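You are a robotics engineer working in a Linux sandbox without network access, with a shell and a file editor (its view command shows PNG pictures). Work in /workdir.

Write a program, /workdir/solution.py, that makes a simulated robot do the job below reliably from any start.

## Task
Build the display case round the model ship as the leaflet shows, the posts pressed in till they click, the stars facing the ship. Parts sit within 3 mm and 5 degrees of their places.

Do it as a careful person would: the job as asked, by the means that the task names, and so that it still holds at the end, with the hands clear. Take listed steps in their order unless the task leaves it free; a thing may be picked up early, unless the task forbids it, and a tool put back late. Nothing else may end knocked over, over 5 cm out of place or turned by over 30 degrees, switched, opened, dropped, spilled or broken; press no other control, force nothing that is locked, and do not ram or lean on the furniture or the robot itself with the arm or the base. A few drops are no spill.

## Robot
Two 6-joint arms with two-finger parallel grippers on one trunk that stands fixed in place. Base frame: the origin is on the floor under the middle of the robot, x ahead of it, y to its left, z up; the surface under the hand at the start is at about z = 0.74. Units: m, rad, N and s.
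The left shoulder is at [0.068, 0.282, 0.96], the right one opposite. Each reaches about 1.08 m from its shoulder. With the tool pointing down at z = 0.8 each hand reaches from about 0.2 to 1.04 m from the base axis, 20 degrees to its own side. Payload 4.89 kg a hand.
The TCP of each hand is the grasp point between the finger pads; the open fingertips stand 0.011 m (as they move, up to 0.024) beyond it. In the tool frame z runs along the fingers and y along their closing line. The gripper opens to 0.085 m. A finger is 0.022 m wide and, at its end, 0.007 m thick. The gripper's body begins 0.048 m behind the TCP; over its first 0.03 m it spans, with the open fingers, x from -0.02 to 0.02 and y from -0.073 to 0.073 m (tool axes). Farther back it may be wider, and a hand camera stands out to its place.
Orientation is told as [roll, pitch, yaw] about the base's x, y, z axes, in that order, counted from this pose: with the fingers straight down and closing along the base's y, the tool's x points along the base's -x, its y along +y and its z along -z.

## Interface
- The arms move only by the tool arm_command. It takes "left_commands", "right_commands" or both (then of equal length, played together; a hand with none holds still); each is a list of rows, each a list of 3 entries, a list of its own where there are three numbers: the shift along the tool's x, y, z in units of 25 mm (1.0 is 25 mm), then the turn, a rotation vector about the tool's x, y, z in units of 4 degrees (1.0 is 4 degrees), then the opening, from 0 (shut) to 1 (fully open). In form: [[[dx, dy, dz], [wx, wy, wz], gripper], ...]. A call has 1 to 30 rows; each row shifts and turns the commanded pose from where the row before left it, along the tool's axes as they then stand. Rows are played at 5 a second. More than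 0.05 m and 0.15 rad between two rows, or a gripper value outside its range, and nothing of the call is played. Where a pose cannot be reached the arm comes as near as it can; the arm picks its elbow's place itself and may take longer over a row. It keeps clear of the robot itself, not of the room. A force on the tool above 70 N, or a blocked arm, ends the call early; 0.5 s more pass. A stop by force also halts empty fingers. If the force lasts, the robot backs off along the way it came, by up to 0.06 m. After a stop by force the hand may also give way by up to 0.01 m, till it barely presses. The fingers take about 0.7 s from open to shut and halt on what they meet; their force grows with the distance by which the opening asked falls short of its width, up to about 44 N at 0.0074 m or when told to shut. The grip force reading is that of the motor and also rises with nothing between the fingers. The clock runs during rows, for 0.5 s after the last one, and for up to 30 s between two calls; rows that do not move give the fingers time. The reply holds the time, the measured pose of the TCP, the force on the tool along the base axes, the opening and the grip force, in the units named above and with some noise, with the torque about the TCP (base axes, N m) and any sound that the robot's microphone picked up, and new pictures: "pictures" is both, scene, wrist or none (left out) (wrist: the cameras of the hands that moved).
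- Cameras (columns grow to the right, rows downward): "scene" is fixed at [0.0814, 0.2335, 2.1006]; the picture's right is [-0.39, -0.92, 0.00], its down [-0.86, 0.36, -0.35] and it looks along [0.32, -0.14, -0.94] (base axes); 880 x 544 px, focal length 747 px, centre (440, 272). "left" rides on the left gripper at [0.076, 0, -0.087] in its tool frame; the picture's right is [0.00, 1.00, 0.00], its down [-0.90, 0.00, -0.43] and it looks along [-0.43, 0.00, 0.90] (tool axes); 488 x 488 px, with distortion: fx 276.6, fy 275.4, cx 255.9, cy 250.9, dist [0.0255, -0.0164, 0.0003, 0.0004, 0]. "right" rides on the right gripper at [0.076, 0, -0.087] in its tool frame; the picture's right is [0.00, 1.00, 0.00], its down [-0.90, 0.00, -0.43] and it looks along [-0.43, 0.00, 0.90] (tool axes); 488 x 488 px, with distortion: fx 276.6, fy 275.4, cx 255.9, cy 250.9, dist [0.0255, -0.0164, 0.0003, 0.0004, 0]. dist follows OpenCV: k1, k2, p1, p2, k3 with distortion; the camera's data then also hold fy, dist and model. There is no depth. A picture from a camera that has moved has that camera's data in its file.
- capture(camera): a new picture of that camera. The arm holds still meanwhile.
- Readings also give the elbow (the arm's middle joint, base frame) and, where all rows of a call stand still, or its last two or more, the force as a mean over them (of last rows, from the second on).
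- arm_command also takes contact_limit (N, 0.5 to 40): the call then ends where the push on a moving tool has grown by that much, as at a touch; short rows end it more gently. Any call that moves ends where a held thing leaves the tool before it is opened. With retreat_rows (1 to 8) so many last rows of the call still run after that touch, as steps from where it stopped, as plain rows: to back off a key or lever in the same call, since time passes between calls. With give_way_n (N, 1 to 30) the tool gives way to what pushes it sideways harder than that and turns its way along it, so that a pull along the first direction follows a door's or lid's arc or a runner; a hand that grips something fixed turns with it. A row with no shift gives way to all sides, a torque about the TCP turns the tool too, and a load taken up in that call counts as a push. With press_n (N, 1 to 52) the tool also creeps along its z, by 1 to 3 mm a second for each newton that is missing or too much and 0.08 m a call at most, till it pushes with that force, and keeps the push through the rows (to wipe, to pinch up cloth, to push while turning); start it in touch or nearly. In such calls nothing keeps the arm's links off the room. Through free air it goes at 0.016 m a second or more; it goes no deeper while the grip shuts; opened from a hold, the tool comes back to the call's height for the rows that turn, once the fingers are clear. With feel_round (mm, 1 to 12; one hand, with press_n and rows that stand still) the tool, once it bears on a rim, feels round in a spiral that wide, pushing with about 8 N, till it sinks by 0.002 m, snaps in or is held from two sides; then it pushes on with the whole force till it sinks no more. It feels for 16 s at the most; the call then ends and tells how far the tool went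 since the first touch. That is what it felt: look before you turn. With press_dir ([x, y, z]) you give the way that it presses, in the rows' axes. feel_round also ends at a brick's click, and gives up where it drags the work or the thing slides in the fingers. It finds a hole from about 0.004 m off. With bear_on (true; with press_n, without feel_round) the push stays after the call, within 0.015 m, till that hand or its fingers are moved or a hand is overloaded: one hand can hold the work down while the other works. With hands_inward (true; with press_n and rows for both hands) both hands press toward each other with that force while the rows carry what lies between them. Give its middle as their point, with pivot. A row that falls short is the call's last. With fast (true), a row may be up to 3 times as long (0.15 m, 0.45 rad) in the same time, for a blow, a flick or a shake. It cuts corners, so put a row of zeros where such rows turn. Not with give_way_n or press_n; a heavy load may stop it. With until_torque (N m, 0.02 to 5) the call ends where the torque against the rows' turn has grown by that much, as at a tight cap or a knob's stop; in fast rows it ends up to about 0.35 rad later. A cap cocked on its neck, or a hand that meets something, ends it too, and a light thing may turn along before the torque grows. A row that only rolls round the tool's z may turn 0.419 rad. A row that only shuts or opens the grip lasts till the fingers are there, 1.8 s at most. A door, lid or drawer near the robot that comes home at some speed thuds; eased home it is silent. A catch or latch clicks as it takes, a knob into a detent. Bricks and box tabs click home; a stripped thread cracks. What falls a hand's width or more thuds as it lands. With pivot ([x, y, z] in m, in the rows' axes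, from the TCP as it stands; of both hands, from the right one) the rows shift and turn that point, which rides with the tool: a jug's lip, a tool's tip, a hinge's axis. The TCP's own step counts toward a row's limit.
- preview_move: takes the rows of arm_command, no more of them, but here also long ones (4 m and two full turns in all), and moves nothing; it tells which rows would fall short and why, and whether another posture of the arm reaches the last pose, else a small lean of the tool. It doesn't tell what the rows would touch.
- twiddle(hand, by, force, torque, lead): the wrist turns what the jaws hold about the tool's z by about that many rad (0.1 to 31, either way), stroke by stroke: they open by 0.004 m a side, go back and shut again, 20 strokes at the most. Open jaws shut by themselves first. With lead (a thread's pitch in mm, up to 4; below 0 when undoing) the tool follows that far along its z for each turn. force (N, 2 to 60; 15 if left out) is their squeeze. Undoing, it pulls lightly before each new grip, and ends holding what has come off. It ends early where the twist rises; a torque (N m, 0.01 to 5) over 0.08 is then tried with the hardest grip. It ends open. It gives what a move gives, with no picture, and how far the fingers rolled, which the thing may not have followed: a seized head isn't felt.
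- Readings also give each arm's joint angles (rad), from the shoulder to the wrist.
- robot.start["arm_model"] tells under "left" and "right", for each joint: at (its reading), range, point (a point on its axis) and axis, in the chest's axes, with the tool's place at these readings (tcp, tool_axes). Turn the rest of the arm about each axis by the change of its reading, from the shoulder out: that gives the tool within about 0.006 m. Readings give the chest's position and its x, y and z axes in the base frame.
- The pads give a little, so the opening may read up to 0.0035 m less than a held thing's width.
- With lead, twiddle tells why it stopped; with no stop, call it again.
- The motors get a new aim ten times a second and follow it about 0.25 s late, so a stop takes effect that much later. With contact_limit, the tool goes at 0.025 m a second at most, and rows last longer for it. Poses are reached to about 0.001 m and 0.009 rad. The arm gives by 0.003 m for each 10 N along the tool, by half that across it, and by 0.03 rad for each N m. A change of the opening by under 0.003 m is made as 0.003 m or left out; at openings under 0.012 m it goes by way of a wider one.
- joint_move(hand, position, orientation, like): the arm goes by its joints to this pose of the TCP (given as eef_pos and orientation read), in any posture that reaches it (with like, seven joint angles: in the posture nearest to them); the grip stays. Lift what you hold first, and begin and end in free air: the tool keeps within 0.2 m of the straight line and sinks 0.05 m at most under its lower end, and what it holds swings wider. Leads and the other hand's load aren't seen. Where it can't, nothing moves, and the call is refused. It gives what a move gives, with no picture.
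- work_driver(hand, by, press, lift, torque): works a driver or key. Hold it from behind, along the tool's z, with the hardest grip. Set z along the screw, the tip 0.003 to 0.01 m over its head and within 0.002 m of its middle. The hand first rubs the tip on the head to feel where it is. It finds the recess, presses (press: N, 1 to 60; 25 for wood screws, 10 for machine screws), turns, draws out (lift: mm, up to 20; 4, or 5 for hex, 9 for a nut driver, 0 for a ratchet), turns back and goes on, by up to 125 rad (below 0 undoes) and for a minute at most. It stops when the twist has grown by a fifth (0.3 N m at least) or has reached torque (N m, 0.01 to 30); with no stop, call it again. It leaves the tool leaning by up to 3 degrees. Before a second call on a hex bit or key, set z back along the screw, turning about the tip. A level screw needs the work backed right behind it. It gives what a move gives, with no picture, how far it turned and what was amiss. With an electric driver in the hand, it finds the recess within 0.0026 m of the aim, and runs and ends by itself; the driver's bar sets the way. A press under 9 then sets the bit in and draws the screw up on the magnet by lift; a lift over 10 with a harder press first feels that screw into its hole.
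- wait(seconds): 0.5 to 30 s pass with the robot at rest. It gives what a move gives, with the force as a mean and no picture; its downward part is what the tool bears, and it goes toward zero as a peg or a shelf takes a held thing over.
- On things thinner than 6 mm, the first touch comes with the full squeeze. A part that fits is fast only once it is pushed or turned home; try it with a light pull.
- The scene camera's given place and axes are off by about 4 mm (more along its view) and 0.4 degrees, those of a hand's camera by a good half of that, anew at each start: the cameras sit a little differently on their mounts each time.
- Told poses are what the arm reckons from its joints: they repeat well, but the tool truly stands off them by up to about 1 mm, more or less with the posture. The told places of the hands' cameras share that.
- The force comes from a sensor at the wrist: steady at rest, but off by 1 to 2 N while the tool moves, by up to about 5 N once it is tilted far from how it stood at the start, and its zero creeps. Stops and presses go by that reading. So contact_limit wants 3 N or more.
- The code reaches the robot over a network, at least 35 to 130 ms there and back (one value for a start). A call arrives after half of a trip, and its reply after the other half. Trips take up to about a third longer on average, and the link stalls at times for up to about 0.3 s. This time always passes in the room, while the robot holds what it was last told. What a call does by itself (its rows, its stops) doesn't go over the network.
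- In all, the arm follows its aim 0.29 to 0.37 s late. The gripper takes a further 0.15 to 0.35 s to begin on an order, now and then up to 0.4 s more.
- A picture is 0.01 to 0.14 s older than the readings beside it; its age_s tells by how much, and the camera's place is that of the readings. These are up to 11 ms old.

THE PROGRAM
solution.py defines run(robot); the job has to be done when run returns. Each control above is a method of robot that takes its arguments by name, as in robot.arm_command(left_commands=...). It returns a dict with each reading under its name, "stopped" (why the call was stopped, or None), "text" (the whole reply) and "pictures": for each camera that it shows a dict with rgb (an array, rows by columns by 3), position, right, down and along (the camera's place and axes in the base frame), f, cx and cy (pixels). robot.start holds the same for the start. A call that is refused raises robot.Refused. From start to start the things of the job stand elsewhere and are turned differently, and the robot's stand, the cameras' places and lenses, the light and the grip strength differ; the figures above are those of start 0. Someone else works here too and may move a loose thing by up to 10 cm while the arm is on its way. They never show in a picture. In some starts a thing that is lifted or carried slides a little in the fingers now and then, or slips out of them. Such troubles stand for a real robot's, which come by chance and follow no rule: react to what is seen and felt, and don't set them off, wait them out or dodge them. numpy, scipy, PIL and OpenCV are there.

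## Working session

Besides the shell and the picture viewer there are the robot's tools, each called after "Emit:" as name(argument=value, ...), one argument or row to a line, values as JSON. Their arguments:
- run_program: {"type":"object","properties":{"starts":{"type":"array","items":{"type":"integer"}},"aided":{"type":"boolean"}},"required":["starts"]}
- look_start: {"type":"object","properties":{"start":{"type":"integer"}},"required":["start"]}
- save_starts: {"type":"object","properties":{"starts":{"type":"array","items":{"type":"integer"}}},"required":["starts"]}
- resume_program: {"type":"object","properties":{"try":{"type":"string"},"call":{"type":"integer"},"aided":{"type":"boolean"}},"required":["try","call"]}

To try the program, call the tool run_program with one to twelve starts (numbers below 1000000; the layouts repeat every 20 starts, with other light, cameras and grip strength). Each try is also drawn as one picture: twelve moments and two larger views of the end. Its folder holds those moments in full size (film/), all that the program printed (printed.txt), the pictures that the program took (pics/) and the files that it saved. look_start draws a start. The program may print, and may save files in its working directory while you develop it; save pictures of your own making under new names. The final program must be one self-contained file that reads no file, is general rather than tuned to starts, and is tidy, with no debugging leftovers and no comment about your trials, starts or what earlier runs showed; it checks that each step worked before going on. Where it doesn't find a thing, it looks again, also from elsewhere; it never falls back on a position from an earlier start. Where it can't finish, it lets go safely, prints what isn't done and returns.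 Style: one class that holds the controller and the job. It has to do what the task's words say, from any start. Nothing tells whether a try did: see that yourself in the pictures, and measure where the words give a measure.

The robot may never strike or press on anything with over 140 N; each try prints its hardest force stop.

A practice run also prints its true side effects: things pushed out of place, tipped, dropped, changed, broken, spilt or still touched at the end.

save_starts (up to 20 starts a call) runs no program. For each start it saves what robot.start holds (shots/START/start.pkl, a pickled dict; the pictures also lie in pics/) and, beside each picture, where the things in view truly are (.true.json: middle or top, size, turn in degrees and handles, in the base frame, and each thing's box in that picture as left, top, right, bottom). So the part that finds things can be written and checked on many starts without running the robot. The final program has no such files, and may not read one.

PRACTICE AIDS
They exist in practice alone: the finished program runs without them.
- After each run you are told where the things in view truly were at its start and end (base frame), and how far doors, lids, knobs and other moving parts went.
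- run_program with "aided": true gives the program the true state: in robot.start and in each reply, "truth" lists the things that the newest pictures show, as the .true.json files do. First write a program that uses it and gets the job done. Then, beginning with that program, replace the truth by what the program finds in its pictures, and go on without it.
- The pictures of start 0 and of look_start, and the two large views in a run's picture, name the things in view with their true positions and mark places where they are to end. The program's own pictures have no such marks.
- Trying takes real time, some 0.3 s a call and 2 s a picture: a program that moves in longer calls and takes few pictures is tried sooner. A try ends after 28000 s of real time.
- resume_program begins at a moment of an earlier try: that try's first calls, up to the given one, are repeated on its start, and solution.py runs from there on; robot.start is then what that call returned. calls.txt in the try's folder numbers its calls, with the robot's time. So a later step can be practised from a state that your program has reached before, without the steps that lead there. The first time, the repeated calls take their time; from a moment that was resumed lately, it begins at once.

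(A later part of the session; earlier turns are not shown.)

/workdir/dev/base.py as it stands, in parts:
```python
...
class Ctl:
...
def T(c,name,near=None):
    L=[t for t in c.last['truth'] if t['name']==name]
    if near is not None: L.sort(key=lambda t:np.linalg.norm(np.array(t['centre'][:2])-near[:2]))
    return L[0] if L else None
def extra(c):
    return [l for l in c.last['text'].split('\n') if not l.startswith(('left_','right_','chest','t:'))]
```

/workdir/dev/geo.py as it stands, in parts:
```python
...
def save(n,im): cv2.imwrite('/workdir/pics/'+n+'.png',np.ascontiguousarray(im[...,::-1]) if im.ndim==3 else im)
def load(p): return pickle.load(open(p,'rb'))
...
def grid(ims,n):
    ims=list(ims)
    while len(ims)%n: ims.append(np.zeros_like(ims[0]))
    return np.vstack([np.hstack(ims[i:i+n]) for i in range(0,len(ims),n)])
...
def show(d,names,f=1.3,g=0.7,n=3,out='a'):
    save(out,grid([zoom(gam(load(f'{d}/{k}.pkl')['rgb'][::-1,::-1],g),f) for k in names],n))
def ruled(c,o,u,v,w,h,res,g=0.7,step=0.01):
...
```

View /workdir/runs/005_start0/film/11_4s.png

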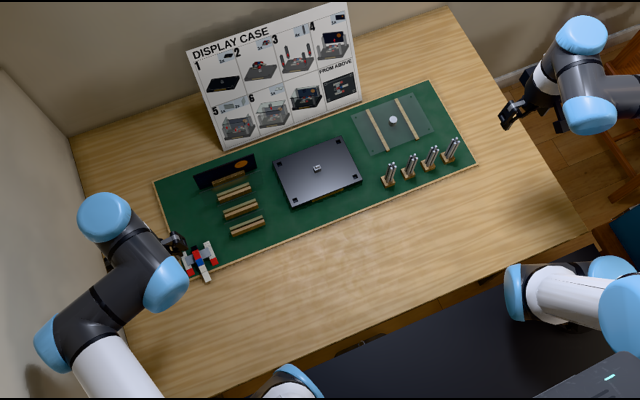

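Emit:
run_program(
  starts=[0],
  aided=true,
)

```text
start 0: the program ran to its end; ended at 329 s after 249 calls; force stops 0; side effects: none; picture: runs/006_start0/film.png
truly, at the start (base frame, m): model ship middle [0.506, 0.368, 0.764], turned -177.0 degrees; short clear panel middle [0.553, 0.225, 0.794], turned -90.0 degrees; short clear panel middle [0.603, 0.225, 0.794], turned -90.0 degrees; long clear panel middle [0.653, 0.225, 0.794], turned -90.0 degrees; starry panel middle [0.703, 0.225, 0.794], turned -90.0 degrees; clear cover middle [0.678, -0.25, 0.772], turned -90.0 degrees; corner post middle [0.528, -0.165, 0.808], turned -90.0 degrees; corner post middle [0.528, -0.225, 0.808], turned -90.0 degrees; corner post middle [0.528, -0.285, 0.808], turned -90.0 degrees; corner post middle [0.528, -0.345, 0.808], turned -90.0 degrees; black plinth middle [0.623, 0.0, 0.774], turned -90.0 degrees; project board middle [0.628, 0.0, 0.756], turned -90.0 degrees; leaflet middle [0.883, 0.0, 0.873], turned -90.0 degrees
truly, at the end (base frame, m): model ship middle [0.621, -0.006, 0.806], turned -91.0 degrees; short clear panel middle [0.436, 0.1, 0.79], turned 176.0 degrees; short clear panel middle [0.408, -0.019, 0.747], turned 166.0 degrees; long clear panel middle [0.455, 0.005, 0.748], turned -68.0 degrees; starry panel middle [0.739, -0.011, 0.769], turned -94.0 degrees; clear cover middle [0.589, 0.059, 0.825], turned -127.0 degrees; corner post middle [0.678, 0.087, 0.817], turned -92.0 degrees; corner post middle [0.738, -0.086, 0.767], turned -91.0 degrees; corner post middle [0.611, 0.055, 0.781], turned -160.0 degrees; corner post middle [0.62, -0.09, 0.781], turned -101.0 degrees
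[0.6, 0.0, 0.1] w 0.0208 0.2
right t 302.4 to [ 0.678 -0.25   0.989] err mm [ -3.9  -0.4 -19.6] deg [-0.11  0.97 -0.17] F [-0.1, 0.1, -0.1] w 0.0431 0.0
right t 304.1 to [ 0.678 -0.25   0.829] err mm [ -6.5  -1.  -19.1] deg [-0.11  0.97 -0.17] F [-0.1, 0.3, 0.3] w 0.0431 0.3
right t 306.0 to [ 0.678 -0.25   0.789] err mm [-6.5 -0.4 -6.3] deg [ 0.    0.4  -0.17] F [-5.7, 0.9, 29.6] w 0.0459 5.8
   servo 0 [6.5 0.4 6.3] [-0.   -0.4   0.17]
   servo 1 [0.2 0.3 4.8] [-0.11 -0.11  0.17]
   servo 2 [0.1 0.2 4.7] [-0.   -0.23  0.17]
   servo 3 [0.1 0.5 4.1] [ 0.   -0.17 -0.11]
grip right 311.8 0.022 43.4 [-0.5, 0.3, -0.5] None [-0.0069 -0.0016 -0.0196]
  TRUE clear cover [0.681, -0.25, 0.772] -90.0 0 [0.759, 0.785] ["right joints allow a turn about the tool's z of: [2.967, -2.967]"]
right t 313.3 to [ 0.678 -0.25   0.949] err mm [ -4.9  -1.2 -20. ] deg [-0.05  0.92 -0.34] F [-0.5, 0.4, -2.3] w 0.022 43.1
right t 315.5 to [0.623 0.    0.944] err mm [ -3.   -0.9 -18.6] deg [-0.17  0.92 -0.34] F [-0.1, 0.4, -1.5] w 0.022 43.8
right t 316.4 to [0.623 0.    0.908] err mm [ -3.7  -0.5 -16.8] deg [ 0.52  0.4  -0.23] F [-0.6, 0.9, 3.0] w 0.022 44.1
   servo 0 [ 3.7  0.5 16.8] [-0.52 -0.4   0.23]
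   servo 1 [-0.1  0.9  1.4] [ 0.23 -0.4   0.11]
   servo 2 [-0.8  0.   0.2] [ 0.23 -0.4   0.11]
   servo 3 [ 0.7 -0.2 -0.4] [-0.11  0.23  0.11]
  TRUE clear cover [0.626, 0.0, 0.89] -90.0 2 [0.874, 0.907] ["right joints allow a turn about the tool's z of: [2.618, -3.491]"]
STOP stopped in row 9 (right hand): the force on the tool changed by as much as was asked; the commanded pose now lies on the row's line, as far along as the tool got
right t 322.3 to [0.6265 0.0012 0.906 ] err mm [-3.1 -0.8 -7.7] deg [ 0.4   0.57 -0.68] F [0.1, 0.3, -1.4] w 0.022 43.3
  TRUE clear cover [0.626, 0.001, 0.881] -89.0 4 [0.862, 0.9] ["right joints allow a turn about the tool's z of: [2.618, -3.491]", "stopped in row 9 (right hand): the force on the tool changed by as much as was asked; the commanded pose now lies on the row's line, as far along as the tool got"]
grip right 324.2 0.0428 0.1 [0.0, 0.4, -0.1] None [-1.e-04 -5.e-04  4.e-04]
right t 325.3 to [0.623 0.    0.974] err mm [0.3 0.1 0.6] deg [-0.4   0.29  0.4 ] F [-0.4, 0.2, -0.7] w 0.0428 0.0
  TRUE clear cover [0.589, 0.059, 0.825] -127.0 34 [0.749, 0.901] ["right joints allow a turn about the tool's z of: [2.618, -3.491]"]
right t 328.7 to [ 0.45 -0.42  1.05] err mm [ 2.6 -0.1  3. ] deg [-0.17  0.29  0.4 ] F [0.0, 0.2, -0.3] w 0.0428 0.0
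```

```bash
cd /workdir; cut -c1-260 runs/006_start0/printed.txt | head -120
```

```text
left t 1.7 to [0.45 0.42 1.05] err mm [ 0.1 -0.4 -0.2] deg [-0.17 -0.17 -0.  ] F [0.3, -0.9, -0.1] w 0.0853 0.1
right t 4.2 to [ 0.45 -0.42  1.05] err mm [-0.4 -0.5 -0.5] deg [ 0.29 -0.17 -0.  ] F [-0.1, 0.3, 0.0] w 0.0853 0.1
left t 5.9 to [0.515  0.3685 0.9075] err mm [0.3 0.1 0.4] deg [ 0.29  0.01 -0.08] F [-0.5, 0.1, 0.6] w 0.0344 0.0
left t 7.2 to [0.515  0.3685 0.7975] err mm [0.4 0.2 0.2] deg [ 0.01 -0.11  0.04] F [0.1, -0.3, 0.7] w 0.0344 0.1
   servo 0 [-0.41 -0.23 -0.2 ] [-0.01  0.11 -0.04]
   servo 1 [-0.21 -0.33 -0.2 ] [ 0.11  0.12 -0.04]
   servo 2 [0.39 1.07 1.  ] [-0.09 -0.41  0.02]
   servo 3 [-0.11 -0.03 -0.2 ] [ 0.11  0.12 -0.04]
left t 12.2 to [0.5146 0.369  0.7879] err mm [ 0.5 -0.6 -0.1] deg [-0.23 -0.07  0.13] F [0.0, -1.0, 0.3] w 0.0344 0.0
grip left 13.7 0.0161 43.7 [0.2, -1.0, 0.0] None [ 0.00086167  0.00044488 -0.0002    ]
  TRUE model ship [0.506, 0.369, 0.764] -177.0 0 [0.749, 0.78] ["left joints allow a turn about the tool's z of: [2.793, -3.142]"]
left t 15.0 to [0.515  0.3685 0.9075] err mm [0.  0.  0.6] deg [-0.11 -0.12  0.04] F [0.2, -0.5, -0.1] w 0.0161 43.9
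  TRUE model ship [0.505, 0.368, 0.884] -177.0 0 [0.869, 0.9] ["left joints allow a turn about the tool's z of: [2.793, -3.142]"]
left t 18.3 to [0.623  0.     0.8995] err mm [-0.4 -0.4  0.9] deg [ 0.    0.11 -0.22] F [-0.3, -1.3, 0.0] w 0.0161 43.4
left t 19.4 to [0.623  0.     0.8435] err mm [-0.5 -0.2  0.9] deg [ 0.    0.11 -0.33] F [0.0, -0.7, -0.3] w 0.0161 43.9
   servo 0 [ 0.5  0.2 -0.9] [-0.   -0.11  0.33]
   servo 1 [-0.8 -0.2  0.5] [ 0.   -0.11 -0.18]
   servo 2 [ 0.4 -0.1 -0.4] [ 0.17  0.4  -0.18]
   servo 3 [ 0.3 -0.2 -0.2] [-0.   -0.11  0.33]
  TRUE model ship [0.623, -0.009, 0.82] -90.0 0 [0.805, 0.836] ["left joints allow a turn about the tool's z of: [5.061, -1.047]"]
STOP stopped in row 8 (left hand): the force on the tool changed by as much as was asked; the commanded pose now lies on the row's line, as far along as the tool got
left t 25.3 to [ 6.234e-01 -3.000e-04  8.225e-01] err mm [ 0.   0.5 13. ] deg [-0.17  0.06 -0.11] F [-0.2, -0.3, -0.7] w 0.0161 44.0
  TRUE model ship [0.623, -0.009, 0.812] -90.0 0 [0.796, 0.827] ["left joints allow a turn about the tool's z of: [5.061, -1.047]", "stopped in row 8 (left hand): the force on the tool changed by as much as was asked; the commanded pose now lies on the row's l
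[ 0.6233 -0.      0.8299] [-2.8, 3.4, 16.3]
  TRUE model ship [0.623, -0.009, 0.806] -90.0 0 [0.791, 0.822] ["left joints allow a turn about the tool's z of: [5.061, -1.047]"]
grip left 30.5 0.0341 0.1 [0.4, 0.0, 0.8] None [-1.e-04  0.e+00  0.e+00]
left t 31.8 to [0.623  0.     0.9295] err mm [ 0.  -0.2 -7. ] deg [-0.    0.11 -0.  ] F [0.2, -0.7, 0.0] w 0.0341 0.1
  TRUE model ship [0.623, -0.009, 0.806] -90.0 0 [0.791, 0.821] ["left joints allow a turn about the tool's z of: [5.061, -1.047]"]
left t 35.4 to [0.45 0.42 1.05] err mm [ 0.2 -0.3 -5.1] deg [ 0.29  0.11 -0.29] F [-0.2, -0.5, 0.0] w 0.0341 0.0
right t 37.7 to [ 0.528 -0.165  0.925] err mm [-1.   0.7  0.4] deg [-0.11  0.29 -0.11] F [-0.3, 0.5, -0.1] w 0.0341 0.0
right t 38.8 to [ 0.528 -0.165  0.845] err mm [-0.1  0.5  0.4] deg [ 0.17  0.11 -0.11] F [0.1, -0.1, 0.5] w 0.0341 0.1
   servo 0 [ 0.1 -0.5 -0.4] [-0.17 -0.11  0.11]
   servo 1 [0.6 0.6 0.3] [-0.17  0.    0.11]
   servo 2 [-0.4  0.1 -0.5] [ 0.34  0.17 -0.29]
   servo 3 [ 0.  -0.2  0.6] [-0.29 -0.11  0.17]
grip right 43.9 0.0161 44.0 [-0.1, 0.0, 0.0] None [-0.0002  0.0003  0.0007]
  TRUE corner post [0.528, -0.165, 0.809] -90.0 1 [0.752, 0.865] ["right joints allow a turn about the tool's z of: [2.793, -3.316]"]
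right t 45.2 to [ 0.528 -0.165  0.865] err mm [-0.3  0.2 -0.1] deg [-0.11  0.17 -0.17] F [-0.2, 0.1, -0.9] w 0.0161 44.1
right t 46.5 to [ 0.528 -0.165  0.985] err mm [-0.3  0.4  0.5] deg [-0.11  0.11 -0.17] F [-0.2, 0.8, -0.8] w 0.0161 43.6
right t 48.9 to [0.679 0.086 0.986] err mm [-0.3  0.4  0.3] deg [-0.11  0.   -0.23] F [-0.4, 0.0, -0.4] w 0.0161 43.8
right t 50.2 to [0.679 0.086 0.869] err mm [0.  0.1 0.2] deg [-0.11 -0.11 -0.23] F [-0.4, 0.3, -0.1] w 0.0161 44.0
   servo 0 [-0.19  0.09 -0.2 ] [0.11 0.11 0.23]
   servo 1 [-0.19  0.09 -0.3 ] [ 0.11  0.11 -0.29]
   servo 2 [ 0.18 -0.75  0.1 ] [-0.4  -0.17  0.12]
   servo 3 [-0.19  0.27 -0.3 ] [0.23 0.11 0.  ]
  TRUE corner post [0.679, 0.087, 0.832] -90.0 0 [0.776, 0.889] ["right joints allow a turn about the tool's z of: [2.443, -3.491]"]
STOP stopped in row 6 (right hand): the force on the tool changed by as much as was asked; the commanded pose now lies on the row's line, as far along as the tool got
right t 55.7 to [0.6789 0.0856 0.8483] err mm [ 0.2 -0.3 15.6] deg [-0.29 -0.29 -0.06] F [0.5, -0.2, 0.5] w 0.0161 44.1
  TRUE corner post [0.679, 0.086, 0.827] -90.0 0 [0.771, 0.884] ["right joints allow a turn about the tool's z of: [2.443, -3.491]", "stopped in row 6 (right hand): the force on the tool changed by as much as was asked; the commanded pose now lies on the row's
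10 57.4 [0.6782 0.0858 0.8549] [0.3, 0.1, -0.6]
  TRUE corner post [0.678, 0.087, 0.818] -90.0 0 [0.762, 0.875] ["right joints allow a turn about the tool's z of: [2.443, -3.491]"]
15 59.1 [0.6784 0.0861 0.8534] [-3.0, -2.0, 15.3]
  TRUE corner post [0.678, 0.087, 0.817] -90.0 0 [0.76, 0.873] ["right joints allow a turn about the tool's z of: [2.443, -3.491]", 'heard: snap']
20 60.8 [0.6785 0.0862 0.8534] [-3.6, -2.4, 19.1]
  TRUE corner post [0.678, 0.087, 0.817] -90.0 0 [0.76, 0.873] ["right joints allow a turn about the tool's z of: [2.443, -3.491]"]
25 62.5 [0.6785 0.0862 0.8534] [-4.9, -3.4, 24.4]
  TRUE corner post [0.678, 0.087, 0.817] -90.0 0 [0.76, 0.873] ["right joints allow a turn about the tool's z of: [2.443, -3.491]"]
30 64.2 [0.6786 0.0863 0.8534] [-5.9, -4.1, 30.0]
  TRUE corner post [0.678, 0.087, 0.817] -90.0 0 [0.76, 0.873] ["right joints allow a turn about the tool's z of: [2.443, -3.491]"]
35 65.9 [0.6789 0.0863 0.8534] [-6.7, -4.7, 33.8]
  TRUE corner post [0.678, 0.087, 0.817] -90.0 0 [0.76, 0.873] ["right joints allow a turn about the tool's z of: [2.443, -3.491]"]
40 67.6 [0.6792 0.0864 0.8534] [-7.5, -5.4, 39.0]
  TRUE corner post [0.679, 0.087, 0.817] -90.0 0 [0.76, 0.873] ["right joints allow a turn about the tool's z of: [2.443, -3.491]"]
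45 69.3 [0.6794 0.0866 0.8532] [-6.9, -6.6, 44.3]
  TRUE corner post [0.679, 0.087, 0.817] -90.0 0 [0.76, 0.873] ["right joints allow a turn about the tool's z of: [2.443, -3.491]"]
grip right 72.1 0.0341 0.1 [0.2, 0.3, -0.1] None [0.0003 0.0003 0.    ]
right t 73.4 to [0.679 0.086 0.973] err mm [ -0.1  -0.7 -23.5] deg [0.11 0.4  0.11] F [-0.6, 0.5, -0.4] w 0.0341 0.0
  TRUE corner post [0.68, 0.087, 0.817] -91.0 0 [0.76, 0.873] ["right joints allow a turn about the tool's z of: [2.443, -3.491]"]
right t 75.9 to [ 0.528 -0.225  0.925] err mm [  0.9  -1.8 -22.7] deg [0.29 0.34 0.11] F [0.3, 0.4, 0.1] w 0.0341 0.0
right t 77.0 to [ 0.528 -0.225  0.845] err mm [  0.3  -0.8 -22.3] deg [0.11 0.4  0.11] F [0.0, -0.1, 0.0] w 0.0341 0.1
   servo 0 [-0.3  0.8 22.3] [-0.11 -0.4  -0.11]
   servo 1 [0.  0.6 0.7] [ 0.11  0.   -0.11]
   servo 2 [-0.6  0.  -0.4] [ 0.11  0.   -0.11]
   servo 3 [ 0.4 -0.2  0.4] [ 0.11  0.   -0.11]
grip right 82.2 0.0161 43.6 [-0.2, 0.0, -0.1] None [ 0.0009 -0.0015 -0.022 ]
  TRUE corner post [0.528, -0.225, 0.809] -90.0 0 [0.752, 0.865] ["right joints allow a turn about the tool's z of: [2.793, -3.142]"]
right t 83.1 to [ 0.528 -0.225  0.865] err mm [  1.   -0.3 -19. ] deg [0.29 0.29 0.23] F [-0.9, 2.1, 8.8] w 0.0161 43.8
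right t 84.4 to [ 0.528 -0.225  0.985] err mm [  1.4  -1.8 -22.9] deg [-0.    0.52  0.11] F [-0.4, 0.2, -1.3] w 0.0161 44.0
right t 86.3 to [ 0.679 -0.086  0.986] err mm [  0.9  -0.2 -24. ] deg [-0.    0.52  0.11] F [-0.1, 0.0, -0.5] w 0.0161 43.3
right t 87.6 to [ 0.679 -0.086  0.869] err mm [ 4.1 -0.7 -6.2] deg [-0.11 -0.29  0.11] F [1.8, -2.8, 35.3] w 0.0161 43.7
   servo 0 [-4.57  0.89  6.2 ] [ 0.11  0.29 -0.11]
   servo 1 [-2.97  0.89  5.98] [0.11 1.09 0.  ]
   servo 2 [ 2.52 -0.4   6.09] [-0.   -0.63  0.06]
   servo 3 [ 5.35 -0.87  5.68] [-0.17 -1.2  -0.28]
  TRUE corner post [0.678, -0.086, 0.836] -90.0 2 [0.779, 0.893] ["right joints allow a turn about the tool's z of: [2.618, -3.316]"]
STOP stopped in row 7 (right hand): the force on the tool changed by as much as was asked; the commanded pose now lies on the row's line, as far along as the tool got
right t 93.2 to [ 0.6786 -0.0856  0.873 ] err mm [  0.3  -0.9 -10. ] deg [0.05 0.34 0.22] F [0.1, 0.3, 0.1] w 0.0161 44.1
  TRUE corner post [0.678, -0.086, 0.829] -90.0 2 [0.773, 0.886] ["right joints allow a turn about the tool's z of: [2.618, -3.316]", "stopped in row 7 (right hand): the force on the tool changed by as much as was asked; the commanded pose now lies on the row'
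10 94.9 [ 0.6793 -0.0864  0.863 ] [-1.7, -0.5, 8.6]
  TRUE corner post [0.678, -0.086, 0.829] -90.0 3 [0.773, 0.886] ["right joints allow a turn about the tool's z of: [2.618, -3.316]"]
15 96.6 [ 0.6794 -0.0863  0.8628] [-3.0, -1.2, 14.2]
  TRUE corner post [0.678, -0.086, 0.829] -90.0 3 [0.772, 0.886] ["right joints allow a turn about the tool's z of: [2.618, -3.316]"]
20 98.3 [ 0.6798 -0.0861  0.8628] [-2.0, -1.9, 18.2]
  TRUE corner post [0.679, -0.086, 0.829] -90.0 3 [0.772, 0.886] ["right joints allow a turn about the tool's z of: [2.618, -3.316]"]
25 100.0 [ 0.6802 -0.0862  0.8628] [-1.2, -1.2, 24.1]
  TRUE corner post [0.679, -0.086, 0.829] -90.0 3 [0.772, 0.886] ["right joints allow a turn about the tool's z of: [2.618, -3.316]"]
30 101.7 [ 0.6811 -0.0863  0.8625] [-0.5, -1.9, 29.5]
  TRUE corner post [0.68, -0.086, 0.829] -90.0 4 [0.772, 0.886] ["right joints allow a turn about the tool's z of: [2.618, -3.316]"]
35 103.4 [ 0.6821 -0.0861  0.8622] [1.1, -3.2, 33.2]
  TRUE corner post [0.68, -0.086, 0.829] -90.0 5 [0.772, 0.886] ["right joints allow a turn about the tool's z of: [2.618, -3.316]"]
40 105.2 [ 0.6832 -0.0862  0.8616] [3.6, -1.6, 37.8]
  TRUE corner post [0.682, -0.086, 0.829] -90.0 6 [0.772, 0.886] ["right joints allow a turn about the tool's z of: [2.618, -3.316]"]
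45 106.8 [ 0.6852 -0.0862  0.8606] [6.4, -2.6, 44.4]
  TRUE corner post [0.683, -0.086, 0.829] -90.0 8 [0.772, 0.886] ["right joints allow a turn about the tool's z of: [2.618, -3.316]"]
grip right 109.8 0.0341 0.1 [0.0, 0.5, 0.2] None [ 0.0005 -0.0003  0.    ]
right t 111.1 to [ 0.679 -0.086  0.973] err mm [ -2.9  -0.4 -23.4] deg [ 0.    1.6  -0.11] F [-0.1, 0.1, -0.7] w 0.0341 0.1
  TRUE corner post [0.739, -0.085, 0.768] -91.0 103 [0.748, 0.789] ["right joints allow a turn about the tool's z of: [2.618, -3.316]"]
right t 113.2 to [ 0.528 -0.285  0.925] err mm [ -4.9   0.  -19.2] deg [ 0.23  1.6  -0.12] F [-0.1, 0.6, -0.1] w 0.0341 0.0
right t 114.3 to [ 0.528 -0.285  0.845] err mm [ -6.7   0.  -18.8] deg [ 0.12  1.72 -0.12] F [0.1, 0.6, 0.3] w 0.0341 0.1
   servo 0 [ 6.7 -0.  18.8] [-0.12 -1.72  0.12]
   servo 1 [-0.6 -0.2  0.4] [ 0.   -0.06 -0.4 ]
   servo 2 [-0.6 -0.3  0.4] [0.17 0.4  0.12]
   servo 3 [ 0.9  0.6 -0.7] [-0.   -0.11  0.11]
grip right 119.8 0.0161 43.6 [-0.2, 0.3, -0.2] None [-0.0056  0.0003 -0.0193]
  TRUE corner post [0.528, -0.285, 0.809] -90.0 0 [0.752, 0.865] ["right joints allow a turn about the tool's z of: [2.967, -2.967]"]
right t 120.8 to [ 0.528 -0.285  0.865] err mm [ -3.4  -0.1 -18.4] deg [ 0.29  0.52 -0.23] F [6.2, 0.7, -1.3] w 0.0161 43.6
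right t 122.1 to [ 0.528 -0.285  0.985] err mm [ -3.2  -0.1 -18.6] deg [ 0.23  1.6  -0.12] F [-0.2, 0.7, -1.1] w 0.0161 43.7
right t 124.8 to [0.567 0.086 0.986] err mm [ -3.4   0.  -20.5] deg [ 0.    1.6  -0.11] F [-0.1, 0.4, -0.4] w 0.0161 43.7
right t 126.1 to [0.567 0.086 0.869] err mm [-5.   0.1 -6.2] deg [ 0.    1.49 -0.11] F [-1.3, -2.6, 30.3] w 0.0161 43.6
   servo 0 [ 7.42 -0.1   6.17] [-0.   -1.49  0.11]
```

```bash
cd /workdir && cat runs/006_start0/calls.txt | sed -n 28,40p; cat > dev/e4.py <<'EOF'
def run(robot):
    c=Ctl(robot); h='right'
    def pr(tag):
        t=T(c,'corner post',np.array([0.679,0.086])); print(tag,c.last['t'],c.last[h+'_eef_pos'],c.last[h+'_orientation'],c.last[h+'_wrist_force'],c.last[h+'_wrist_torque'],t and (t['centre'],t['yaw'],t['tilt']),extra(c)[1:],{k:v for k,v in c.last.items() if k in('heard','sound','sounds')})
    def cmd(rows,**kw):
        c.last=robot.arm_command(right_commands=rows,**kw)
    Z=[0,0,0]
    pr('start')
    r=robot.preview_move(right_commands=[[[-8,4,-3],Z,0],[[-8,4,0],Z,0]]); print({k:v for k,v in r.items() if k!='truth'})
    r=robot.preview_move(right_commands=[[[0,0,-3],Z,0],[Z,[0,0,50],0]]); print({k:v for k,v in r.items() if k!='truth'})
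    r=robot.preview_move(right_commands=[[[0,0,-3],Z,0]]); print({k:v for k,v in r.items() if k!='truth'})
    cmd([[[0,0,0.08],Z,0]]*10,contact_limit=6); pr('touch')
    cmd([[Z,Z,0]]*10,press_n=8); pr('p8')
    c.last=robot.wait(seconds=0.5); pr('wait')
    cmd([[Z,Z,0]]*5,press_n=18); pr('p18'); print(list(c.last))
    c.last=robot.wait(seconds=0.5); pr('wait')
    cmd([[Z,Z,0]]*2); pr('zero')
    for i in range(6):
        cmd([[[0,0,-0.08],Z,0]]); pr('up2')
    cmd([[Z,Z,0.4]]); pr('open')
    cmd([[[0,0,-1],Z,0.4]]*3); pr('up75')
EOF
cat dev/base.py dev/e4.py > solution.py
```

```text
28 40.6 s arm_command
29 41.5 s arm_command
30 42.4 s arm_command
31 43.9 s arm_command
32 45.2 s arm_command
33 46.5 s arm_command
34 48.9 s arm_command
35 50.2 s arm_command
36 51.1 s arm_command
37 52.0 s arm_command
38 52.9 s arm_command
39 53.8 s arm_command
40 53.9 s capture
```

Emit:
resume_program(
  try="runs/006_start0",
  call=40,
  aided=true,
)

```text
start 0: the program ran to its end; ended at 72 s after 17 calls; force stops 0; side effects: none; picture: runs/007_start0/film.png
truly, at the start (base frame, m): model ship middle [0.506, 0.368, 0.764], turned -177.0 degrees; short clear panel middle [0.553, 0.225, 0.794], turned -90.0 degrees; short clear panel middle [0.603, 0.225, 0.794], turned -90.0 degrees; long clear panel middle [0.653, 0.225, 0.794], turned -90.0 degrees; starry panel middle [0.703, 0.225, 0.794], turned -90.0 degrees; clear cover middle [0.678, -0.25, 0.772], turned -90.0 degrees; corner post middle [0.528, -0.165, 0.808], turned -90.0 degrees; corner post middle [0.528, -0.225, 0.808], turned -90.0 degrees; corner post middle [0.528, -0.285, 0.808], turned -90.0 degrees; corner post middle [0.528, -0.345, 0.808], turned -90.0 degrees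; black plinth middle [0.623, 0.0, 0.774], turned -90.0 degrees; project board middle [0.628, 0.0, 0.756], turned -90.0 degrees; leaflet middle [0.883, 0.0, 0.873], turned -90.0 degrees
truly, at the end (base frame, m): model ship middle [0.623, -0.007, 0.806], turned -89.0 degrees; short clear panel middle [0.553, 0.225, 0.794], turned -90.0 degrees; short clear panel middle [0.603, 0.225, 0.794], turned -90.0 degrees; long clear panel middle [0.653, 0.225, 0.794], turned -90.0 degrees; starry panel middle [0.703, 0.225, 0.794], turned -90.0 degrees; clear cover middle [0.678, -0.25, 0.772], turned -90.0 degrees; corner post middle [0.678, 0.087, 0.817], turned -90.0 degrees; corner post middle [0.528, -0.225, 0.808], turned -90.0 degrees; corner post middle [0.528, -0.285, 0.808], turned -90.0 degrees; corner post middle [0.528, -0.345, 0.808], turned -90.0 degrees; black plinth middle [0.623, 0.001, 0.774], turned -89.0 degrees; project board middle [0.628, 0.0, 0.756], turned -90.0 degrees; leaflet middle [0.883, 0.0, 0.873], turned -90.0 degrees
.7] [-0.05, -0.04, 0.0] ([0.679, 0.086, 0.827], -90.0, 0) ["stopped in row 5 (right hand): the force on the tool changed by as much as was asked; the commanded pose now lies on the row's line, as far along as the tool got"] {}
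p8 58.4 [0.6788, 0.0866, 0.8545] [0.003, 0.004, 0.0] [-1.4, -0.7, 7.9] [-0.21, 0.06, 0.02] ([0.678, 0.087, 0.818], -90.0, 0) [] {}
wait 59.4 [0.6788, 0.0866, 0.8545] [0.003, 0.004, 0.0] [-1.2, -0.6, 7.8] [-0.21, 0.07, 0.01] ([0.678, 0.087, 0.818], -90.0, 0) [] {}
p18 61.1 [0.6782, 0.0865, 0.8532] [0.002, 0.002, -0.002] [-3.6, -2.4, 17.3] [-0.26, 0.12, -0.01] ([0.678, 0.087, 0.817], -90.0, 0) ['heard: snap'] {'heard': 'snap'}
['stopped', 'text', 't', 'left_eef_pos', 'left_orientation', 'left_wrist_force', 'left_mean force', 'left_wrist_torque', 'left_grip_width', 'left_gripper_force', 'left_joint angles', 'left_elbow', 'right_eef_pos', 'right_orientation', 'right_wrist_force', 'right_mean force', 'right_wrist_torque', 'right_grip_width', 'right_gripper_force', 'right_joint angles', 'right_elbow', "right joints allow a turn about the tool's z of", 'chest position', 'chest axes', 'heard', 'truth', 'pictures']
wait 62.2 [0.6782, 0.0865, 0.8532] [0.002, 0.002, -0.002] [-3.7, -2.4, 17.5] [-0.24, 0.1, -0.04] ([0.678, 0.087, 0.817], -90.0, 0) [] {}
zero 63.3 [0.6783, 0.0865, 0.8532] [0.002, 0.002, -0.002] [-3.6, -2.4, 17.0] [-0.23, 0.09, -0.03] ([0.678, 0.087, 0.817], -90.0, 0) [] {}
up2 64.2 [0.6783, 0.0865, 0.8532] [0.003, 0.002, -0.002] [-2.7, -1.7, 13.6] [-0.21, 0.07, -0.02] ([0.678, 0.087, 0.817], -90.0, 0) [] {}
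up2 65.1 [0.6783, 0.0865, 0.8532] [0.003, 0.002, -0.002] [-1.8, -1.3, 9.9] [-0.19, 0.02, -0.02] ([0.678, 0.087, 0.817], -90.0, 0) [] {}
up2 66.0 [0.6783, 0.0865, 0.8532] [0.003, 0.002, -0.002] [-1.0, -0.6, 6.1] [-0.18, -0.02, -0.02] ([0.678, 0.087, 0.817], -90.0, 0) [] {}
up2 66.9 [0.6783, 0.0865, 0.8532] [0.003, 0.002, 0.0] [-0.2, 0.1, 2.9] [-0.14, -0.07, -0.01] ([0.678, 0.087, 0.817], -90.0, 0) [] {}
up2 67.8 [0.6782, 0.0864, 0.8532] [0.003, 0.002, 0.0] [0.1, 0.5, -2.0] [-0.11, -0.13, 0.0] ([0.678, 0.087, 0.817], -90.0, 0) [] {}
up2 68.8 [0.6786, 0.0863, 0.8544] [0.007, 0.002, 0.0] [-0.4, -0.7, -5.0] [0.04, -0.08, 0.02] ([0.678, 0.087, 0.818], -90.0, 0) [] {}
open 70.9 [0.6789, 0.0868, 0.8534] [0.002, -0.002, -0.002] [0.1, -0.1, -0.1] [0.01, 0.0, 0.0] ([0.678, 0.087, 0.817], -90.0, 0) [] {}
up75 72.2 [0.6785, 0.0857, 0.9313] [0.002, -0.002, -0.002] [0.1, 0.2, -0.1] [-0.03, 0.01, -0.02] ([0.678, 0.087, 0.817], -90.0, 0) [] {}
```

```bash
cd /workdir; ls runs; cat $(ls -d runs/* | tail -1)/printed.txt
```

```text
002_start2
003_start0
004_start0
005_start0
006_start0
007_start0
start 53.9 [0.679, 0.086, 0.8692] [-0.001, 0.0, -0.002] [-0.5, 0.1, -0.5] [-0.01, -0.07, 0.0] ([0.679, 0.087, 0.833], -90.0, 0) [] {}
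{'stopped': None, 'text': 'right hand would fall short: row 1, 2 (row 1: joint 3 at its end (1 is at the shoulder); short by 0.12 m and 0.0 rad; no clear posture reaches the last pose from here)', 'right hand would fall short': 'row 1, 2 (row 1: joint 3 at its end (1 is at the shoulder); short by 0.12 m and 0.0 rad; no clear posture reaches the last pose from here)', 'pictures': {}}
{'stopped': None, 'text': 'right hand would fall short: row 2 (row 2: joint 6 at its end (1 is at the shoulder); short by 0.002 m and 0.942 rad; another posture of the arm reaches the last pose)', 'right hand would fall short': 'row 2 (row 2: joint 6 at its end (1 is at the shoulder); short by 0.002 m and 0.942 rad; another posture of the arm reaches the last pose)', 'pictures': {}}
{'stopped': None, 'text': 'every row is in reach', 'every row is in reach': '', 'pictures': {}}
touch 55.7 [0.6791, 0.0855, 0.8635] [-0.005, -0.002, 0.0] [-0.1, 0.2, -0.7] [-0.05, -0.04, 0.0] ([0.679, 0.086, 0.827], -90.0, 0) ["stopped in row 5 (right hand): the force on the tool changed by as much as was asked; the commanded pose now lies on the row's line, as far along as the tool got"] {}
p8 58.4 [0.6788, 0.0866, 0.8545] [0.003, 0.004, 0.0] [-1.4, -0.7, 7.9] [-0.21, 0.06, 0.02] ([0.678, 0.087, 0.818], -90.0, 0) [] {}
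wait 59.4 [0.6788, 0.0866, 0.8545] [0.003, 0.004, 0.0] [-1.2, -0.6, 7.8] [-0.21, 0.07, 0.01] ([0.678, 0.087, 0.818], -90.0, 0) [] {}
p18 61.1 [0.6782, 0.0865, 0.8532] [0.002, 0.002, -0.002] [-3.6, -2.4, 17.3] [-0.26, 0.12, -0.01] ([0.678, 0.087, 0.817], -90.0, 0) ['heard: snap'] {'heard': 'snap'}
['stopped', 'text', 't', 'left_eef_pos', 'left_orientation', 'left_wrist_force', 'left_mean force', 'left_wrist_torque', 'left_grip_width', 'left_gripper_force', 'left_joint angles', 'left_elbow', 'right_eef_pos', 'right_orientation', 'right_wrist_force', 'right_mean force', 'right_wrist_torque', 'right_grip_width', 'right_gripper_force', 'right_joint angles', 'right_elbow', "right joints allow a turn about the tool's z of", 'chest position', 'chest axes', 'heard', 'truth', 'pictures']
wait 62.2 [0.6782, 0.0865, 0.8532] [0.002, 0.002, -0.002] [-3.7, -2.4, 17.5] [-0.24, 0.1, -0.04] ([0.678, 0.087, 0.817], -90.0, 0) [] {}
zero 63.3 [0.6783, 0.0865, 0.8532] [0.002, 0.002, -0.002] [-3.6, -2.4, 17.0] [-0.23, 0.09, -0.03] ([0.678, 0.087, 0.817], -90.0, 0) [] {}
up2 64.2 [0.6783, 0.0865, 0.8532] [0.003, 0.002, -0.002] [-2.7, -1.7, 13.6] [-0.21, 0.07, -0.02] ([0.678, 0.087, 0.817], -90.0, 0) [] {}
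up2 65.1 [0.6783, 0.0865, 0.8532] [0.003, 0.002, -0.002] [-1.8, -1.3, 9.9] [-0.19, 0.02, -0.02] ([0.678, 0.087, 0.817], -90.0, 0) [] {}
up2 66.0 [0.6783, 0.0865, 0.8532] [0.003, 0.002, -0.002] [-1.0, -0.6, 6.1] [-0.18, -0.02, -0.02] ([0.678, 0.087, 0.817], -90.0, 0) [] {}
up2 66.9 [0.6783, 0.0865, 0.8532] [0.003, 0.002, 0.0] [-0.2, 0.1, 2.9] [-0.14, -0.07, -0.01] ([0.678, 0.087, 0.817], -90.0, 0) [] {}
up2 67.8 [0.6782, 0.0864, 0.8532] [0.003, 0.002, 0.0] [0.1, 0.5, -2.0] [-0.11, -0.13, 0.0] ([0.678, 0.087, 0.817], -90.0, 0) [] {}
up2 68.8 [0.6786, 0.0863, 0.8544] [0.007, 0.002, 0.0] [-0.4, -0.7, -5.0] [0.04, -0.08, 0.02] ([0.678, 0.087, 0.818], -90.0, 0) [] {}
open 70.9 [0.6789, 0.0868, 0.8534] [0.002, -0.002, -0.002] [0.1, -0.1, -0.1] [0.01, 0.0, 0.0] ([0.678, 0.087, 0.817], -90.0, 0) [] {}
up75 72.2 [0.6785, 0.0857, 0.9313] [0.002, -0.002, -0.002] [0.1, 0.2, -0.1] [-0.03, 0.01, -0.02] ([0.678, 0.087, 0.817], -90.0, 0) [] {}
```

```bash
cd /workdir/dev; python3 -c "
from geo import *
d='/workdir/runs/006_start0'
show(d,['panel_pre1','panel_held0','panel_held1','panel_held2','cover_pre','cover_held'],g=0.7)
"; sed -n '/panel/,$p' ../runs/006_start0/printed.txt | grep -E "grip left|TRUE" | cut -c1-110 | head -12
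```

```text
  TRUE starry panel [0.702, 0.224, 0.794] -90.0 1 [0.749, 0.839] ["left joints allow a turn about the tool's z
  TRUE starry panel [0.679, 0.0, 0.923] -90.0 0 [0.878, 0.968] ["left joints allow a turn about the tool's z o
  TRUE starry panel [0.679, 0.0, 0.909] -90.0 0 [0.863, 0.954] ["left joints allow a turn about the tool's z o
grip left 214.8 0.0208 0.0 [-0.2, -0.1, 0.1] None [0.e+00 0.e+00 1.e-04]
  TRUE starry panel [0.675, -0.014, 0.818] -92.0 0 [0.773, 0.863] ["left joints allow a turn about the tool's 
grip left 225.3 0.0028 39.0 [0.2, 0.2, 0.1] None [-0.0005 -0.0007 -0.0006]
  TRUE long clear panel [0.652, 0.225, 0.794] -90.0 0 [0.749, 0.839] ["left joints allow a turn about the tool
  TRUE long clear panel [0.568, 0.001, 0.924] -90.0 1 [0.878, 0.969] ["left joints allow a turn about the tool
  TRUE long clear panel [0.568, 0.001, 0.898] -90.0 0 [0.853, 0.944] ["left joints allow a turn about the tool
  TRUE long clear panel [0.568, 0.001, 0.859] -90.0 0 [0.813, 0.905] ["left joints allow a turn about the tool
  TRUE long clear panel [0.568, 0.001, 0.833] -90.0 1 [0.787, 0.879] ["left joints allow a turn about the tool
grip left 244.0 0.0208 0.0 [0.2, -0.3, -0.1] None [-0.001   0.0007  0.0002]
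```

View /workdir/pics/a.png

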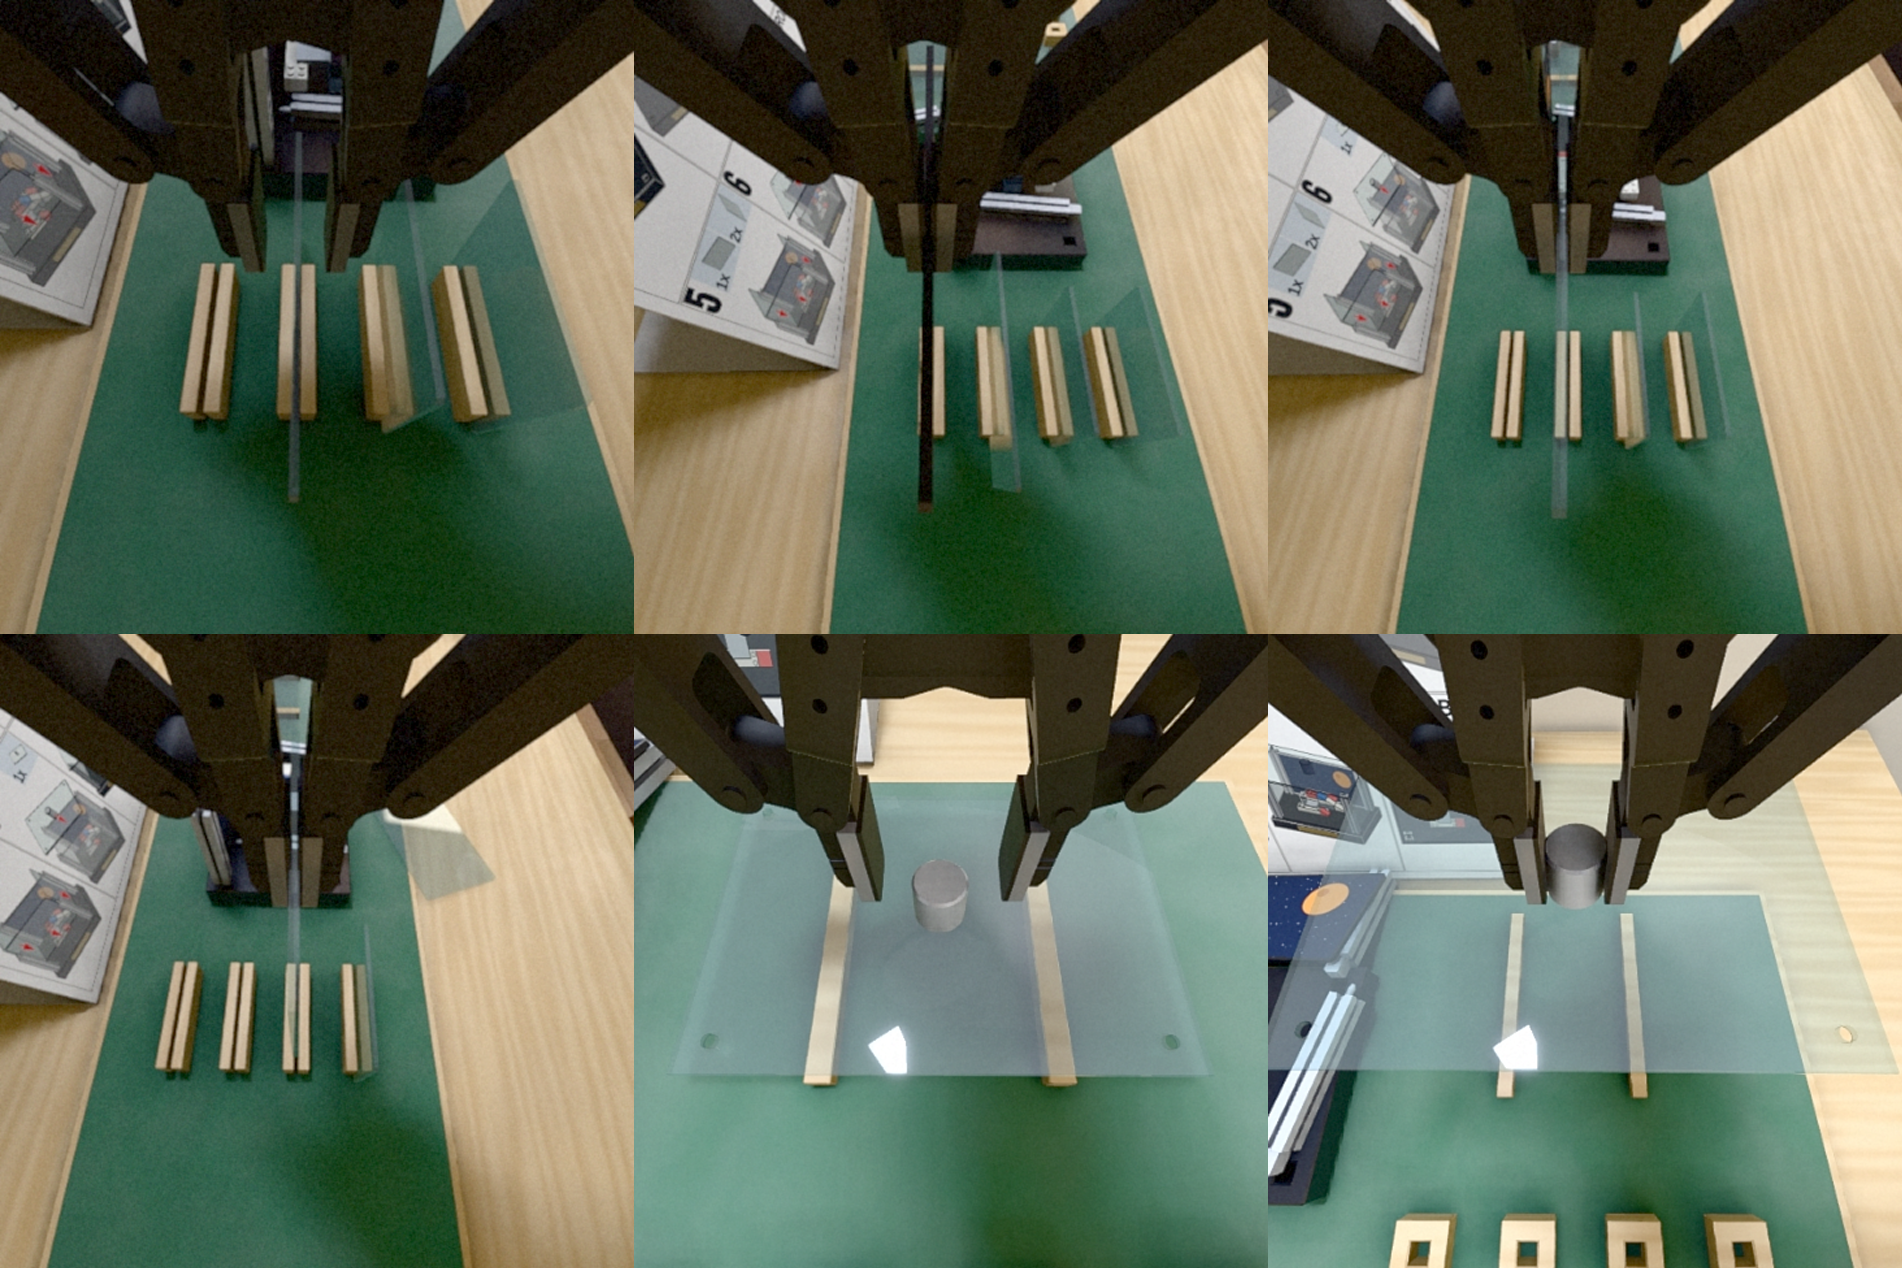

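```bash
cd /workdir/dev; python3 -c "
from geo import *
ims=[]
for s in [0,1,11,12,5,19]:
    c=load(f'/workdir/shots/{s}/start.pkl')['pictures']['scene']
    ims.append(ruled(c,[0.7,0,0.74],[0,-1,0],[-1,0,0],1.6,1.1,0.0018,0.8,0.1))
save('a',grid(ims,2))
"
```

```text
(no output)
```

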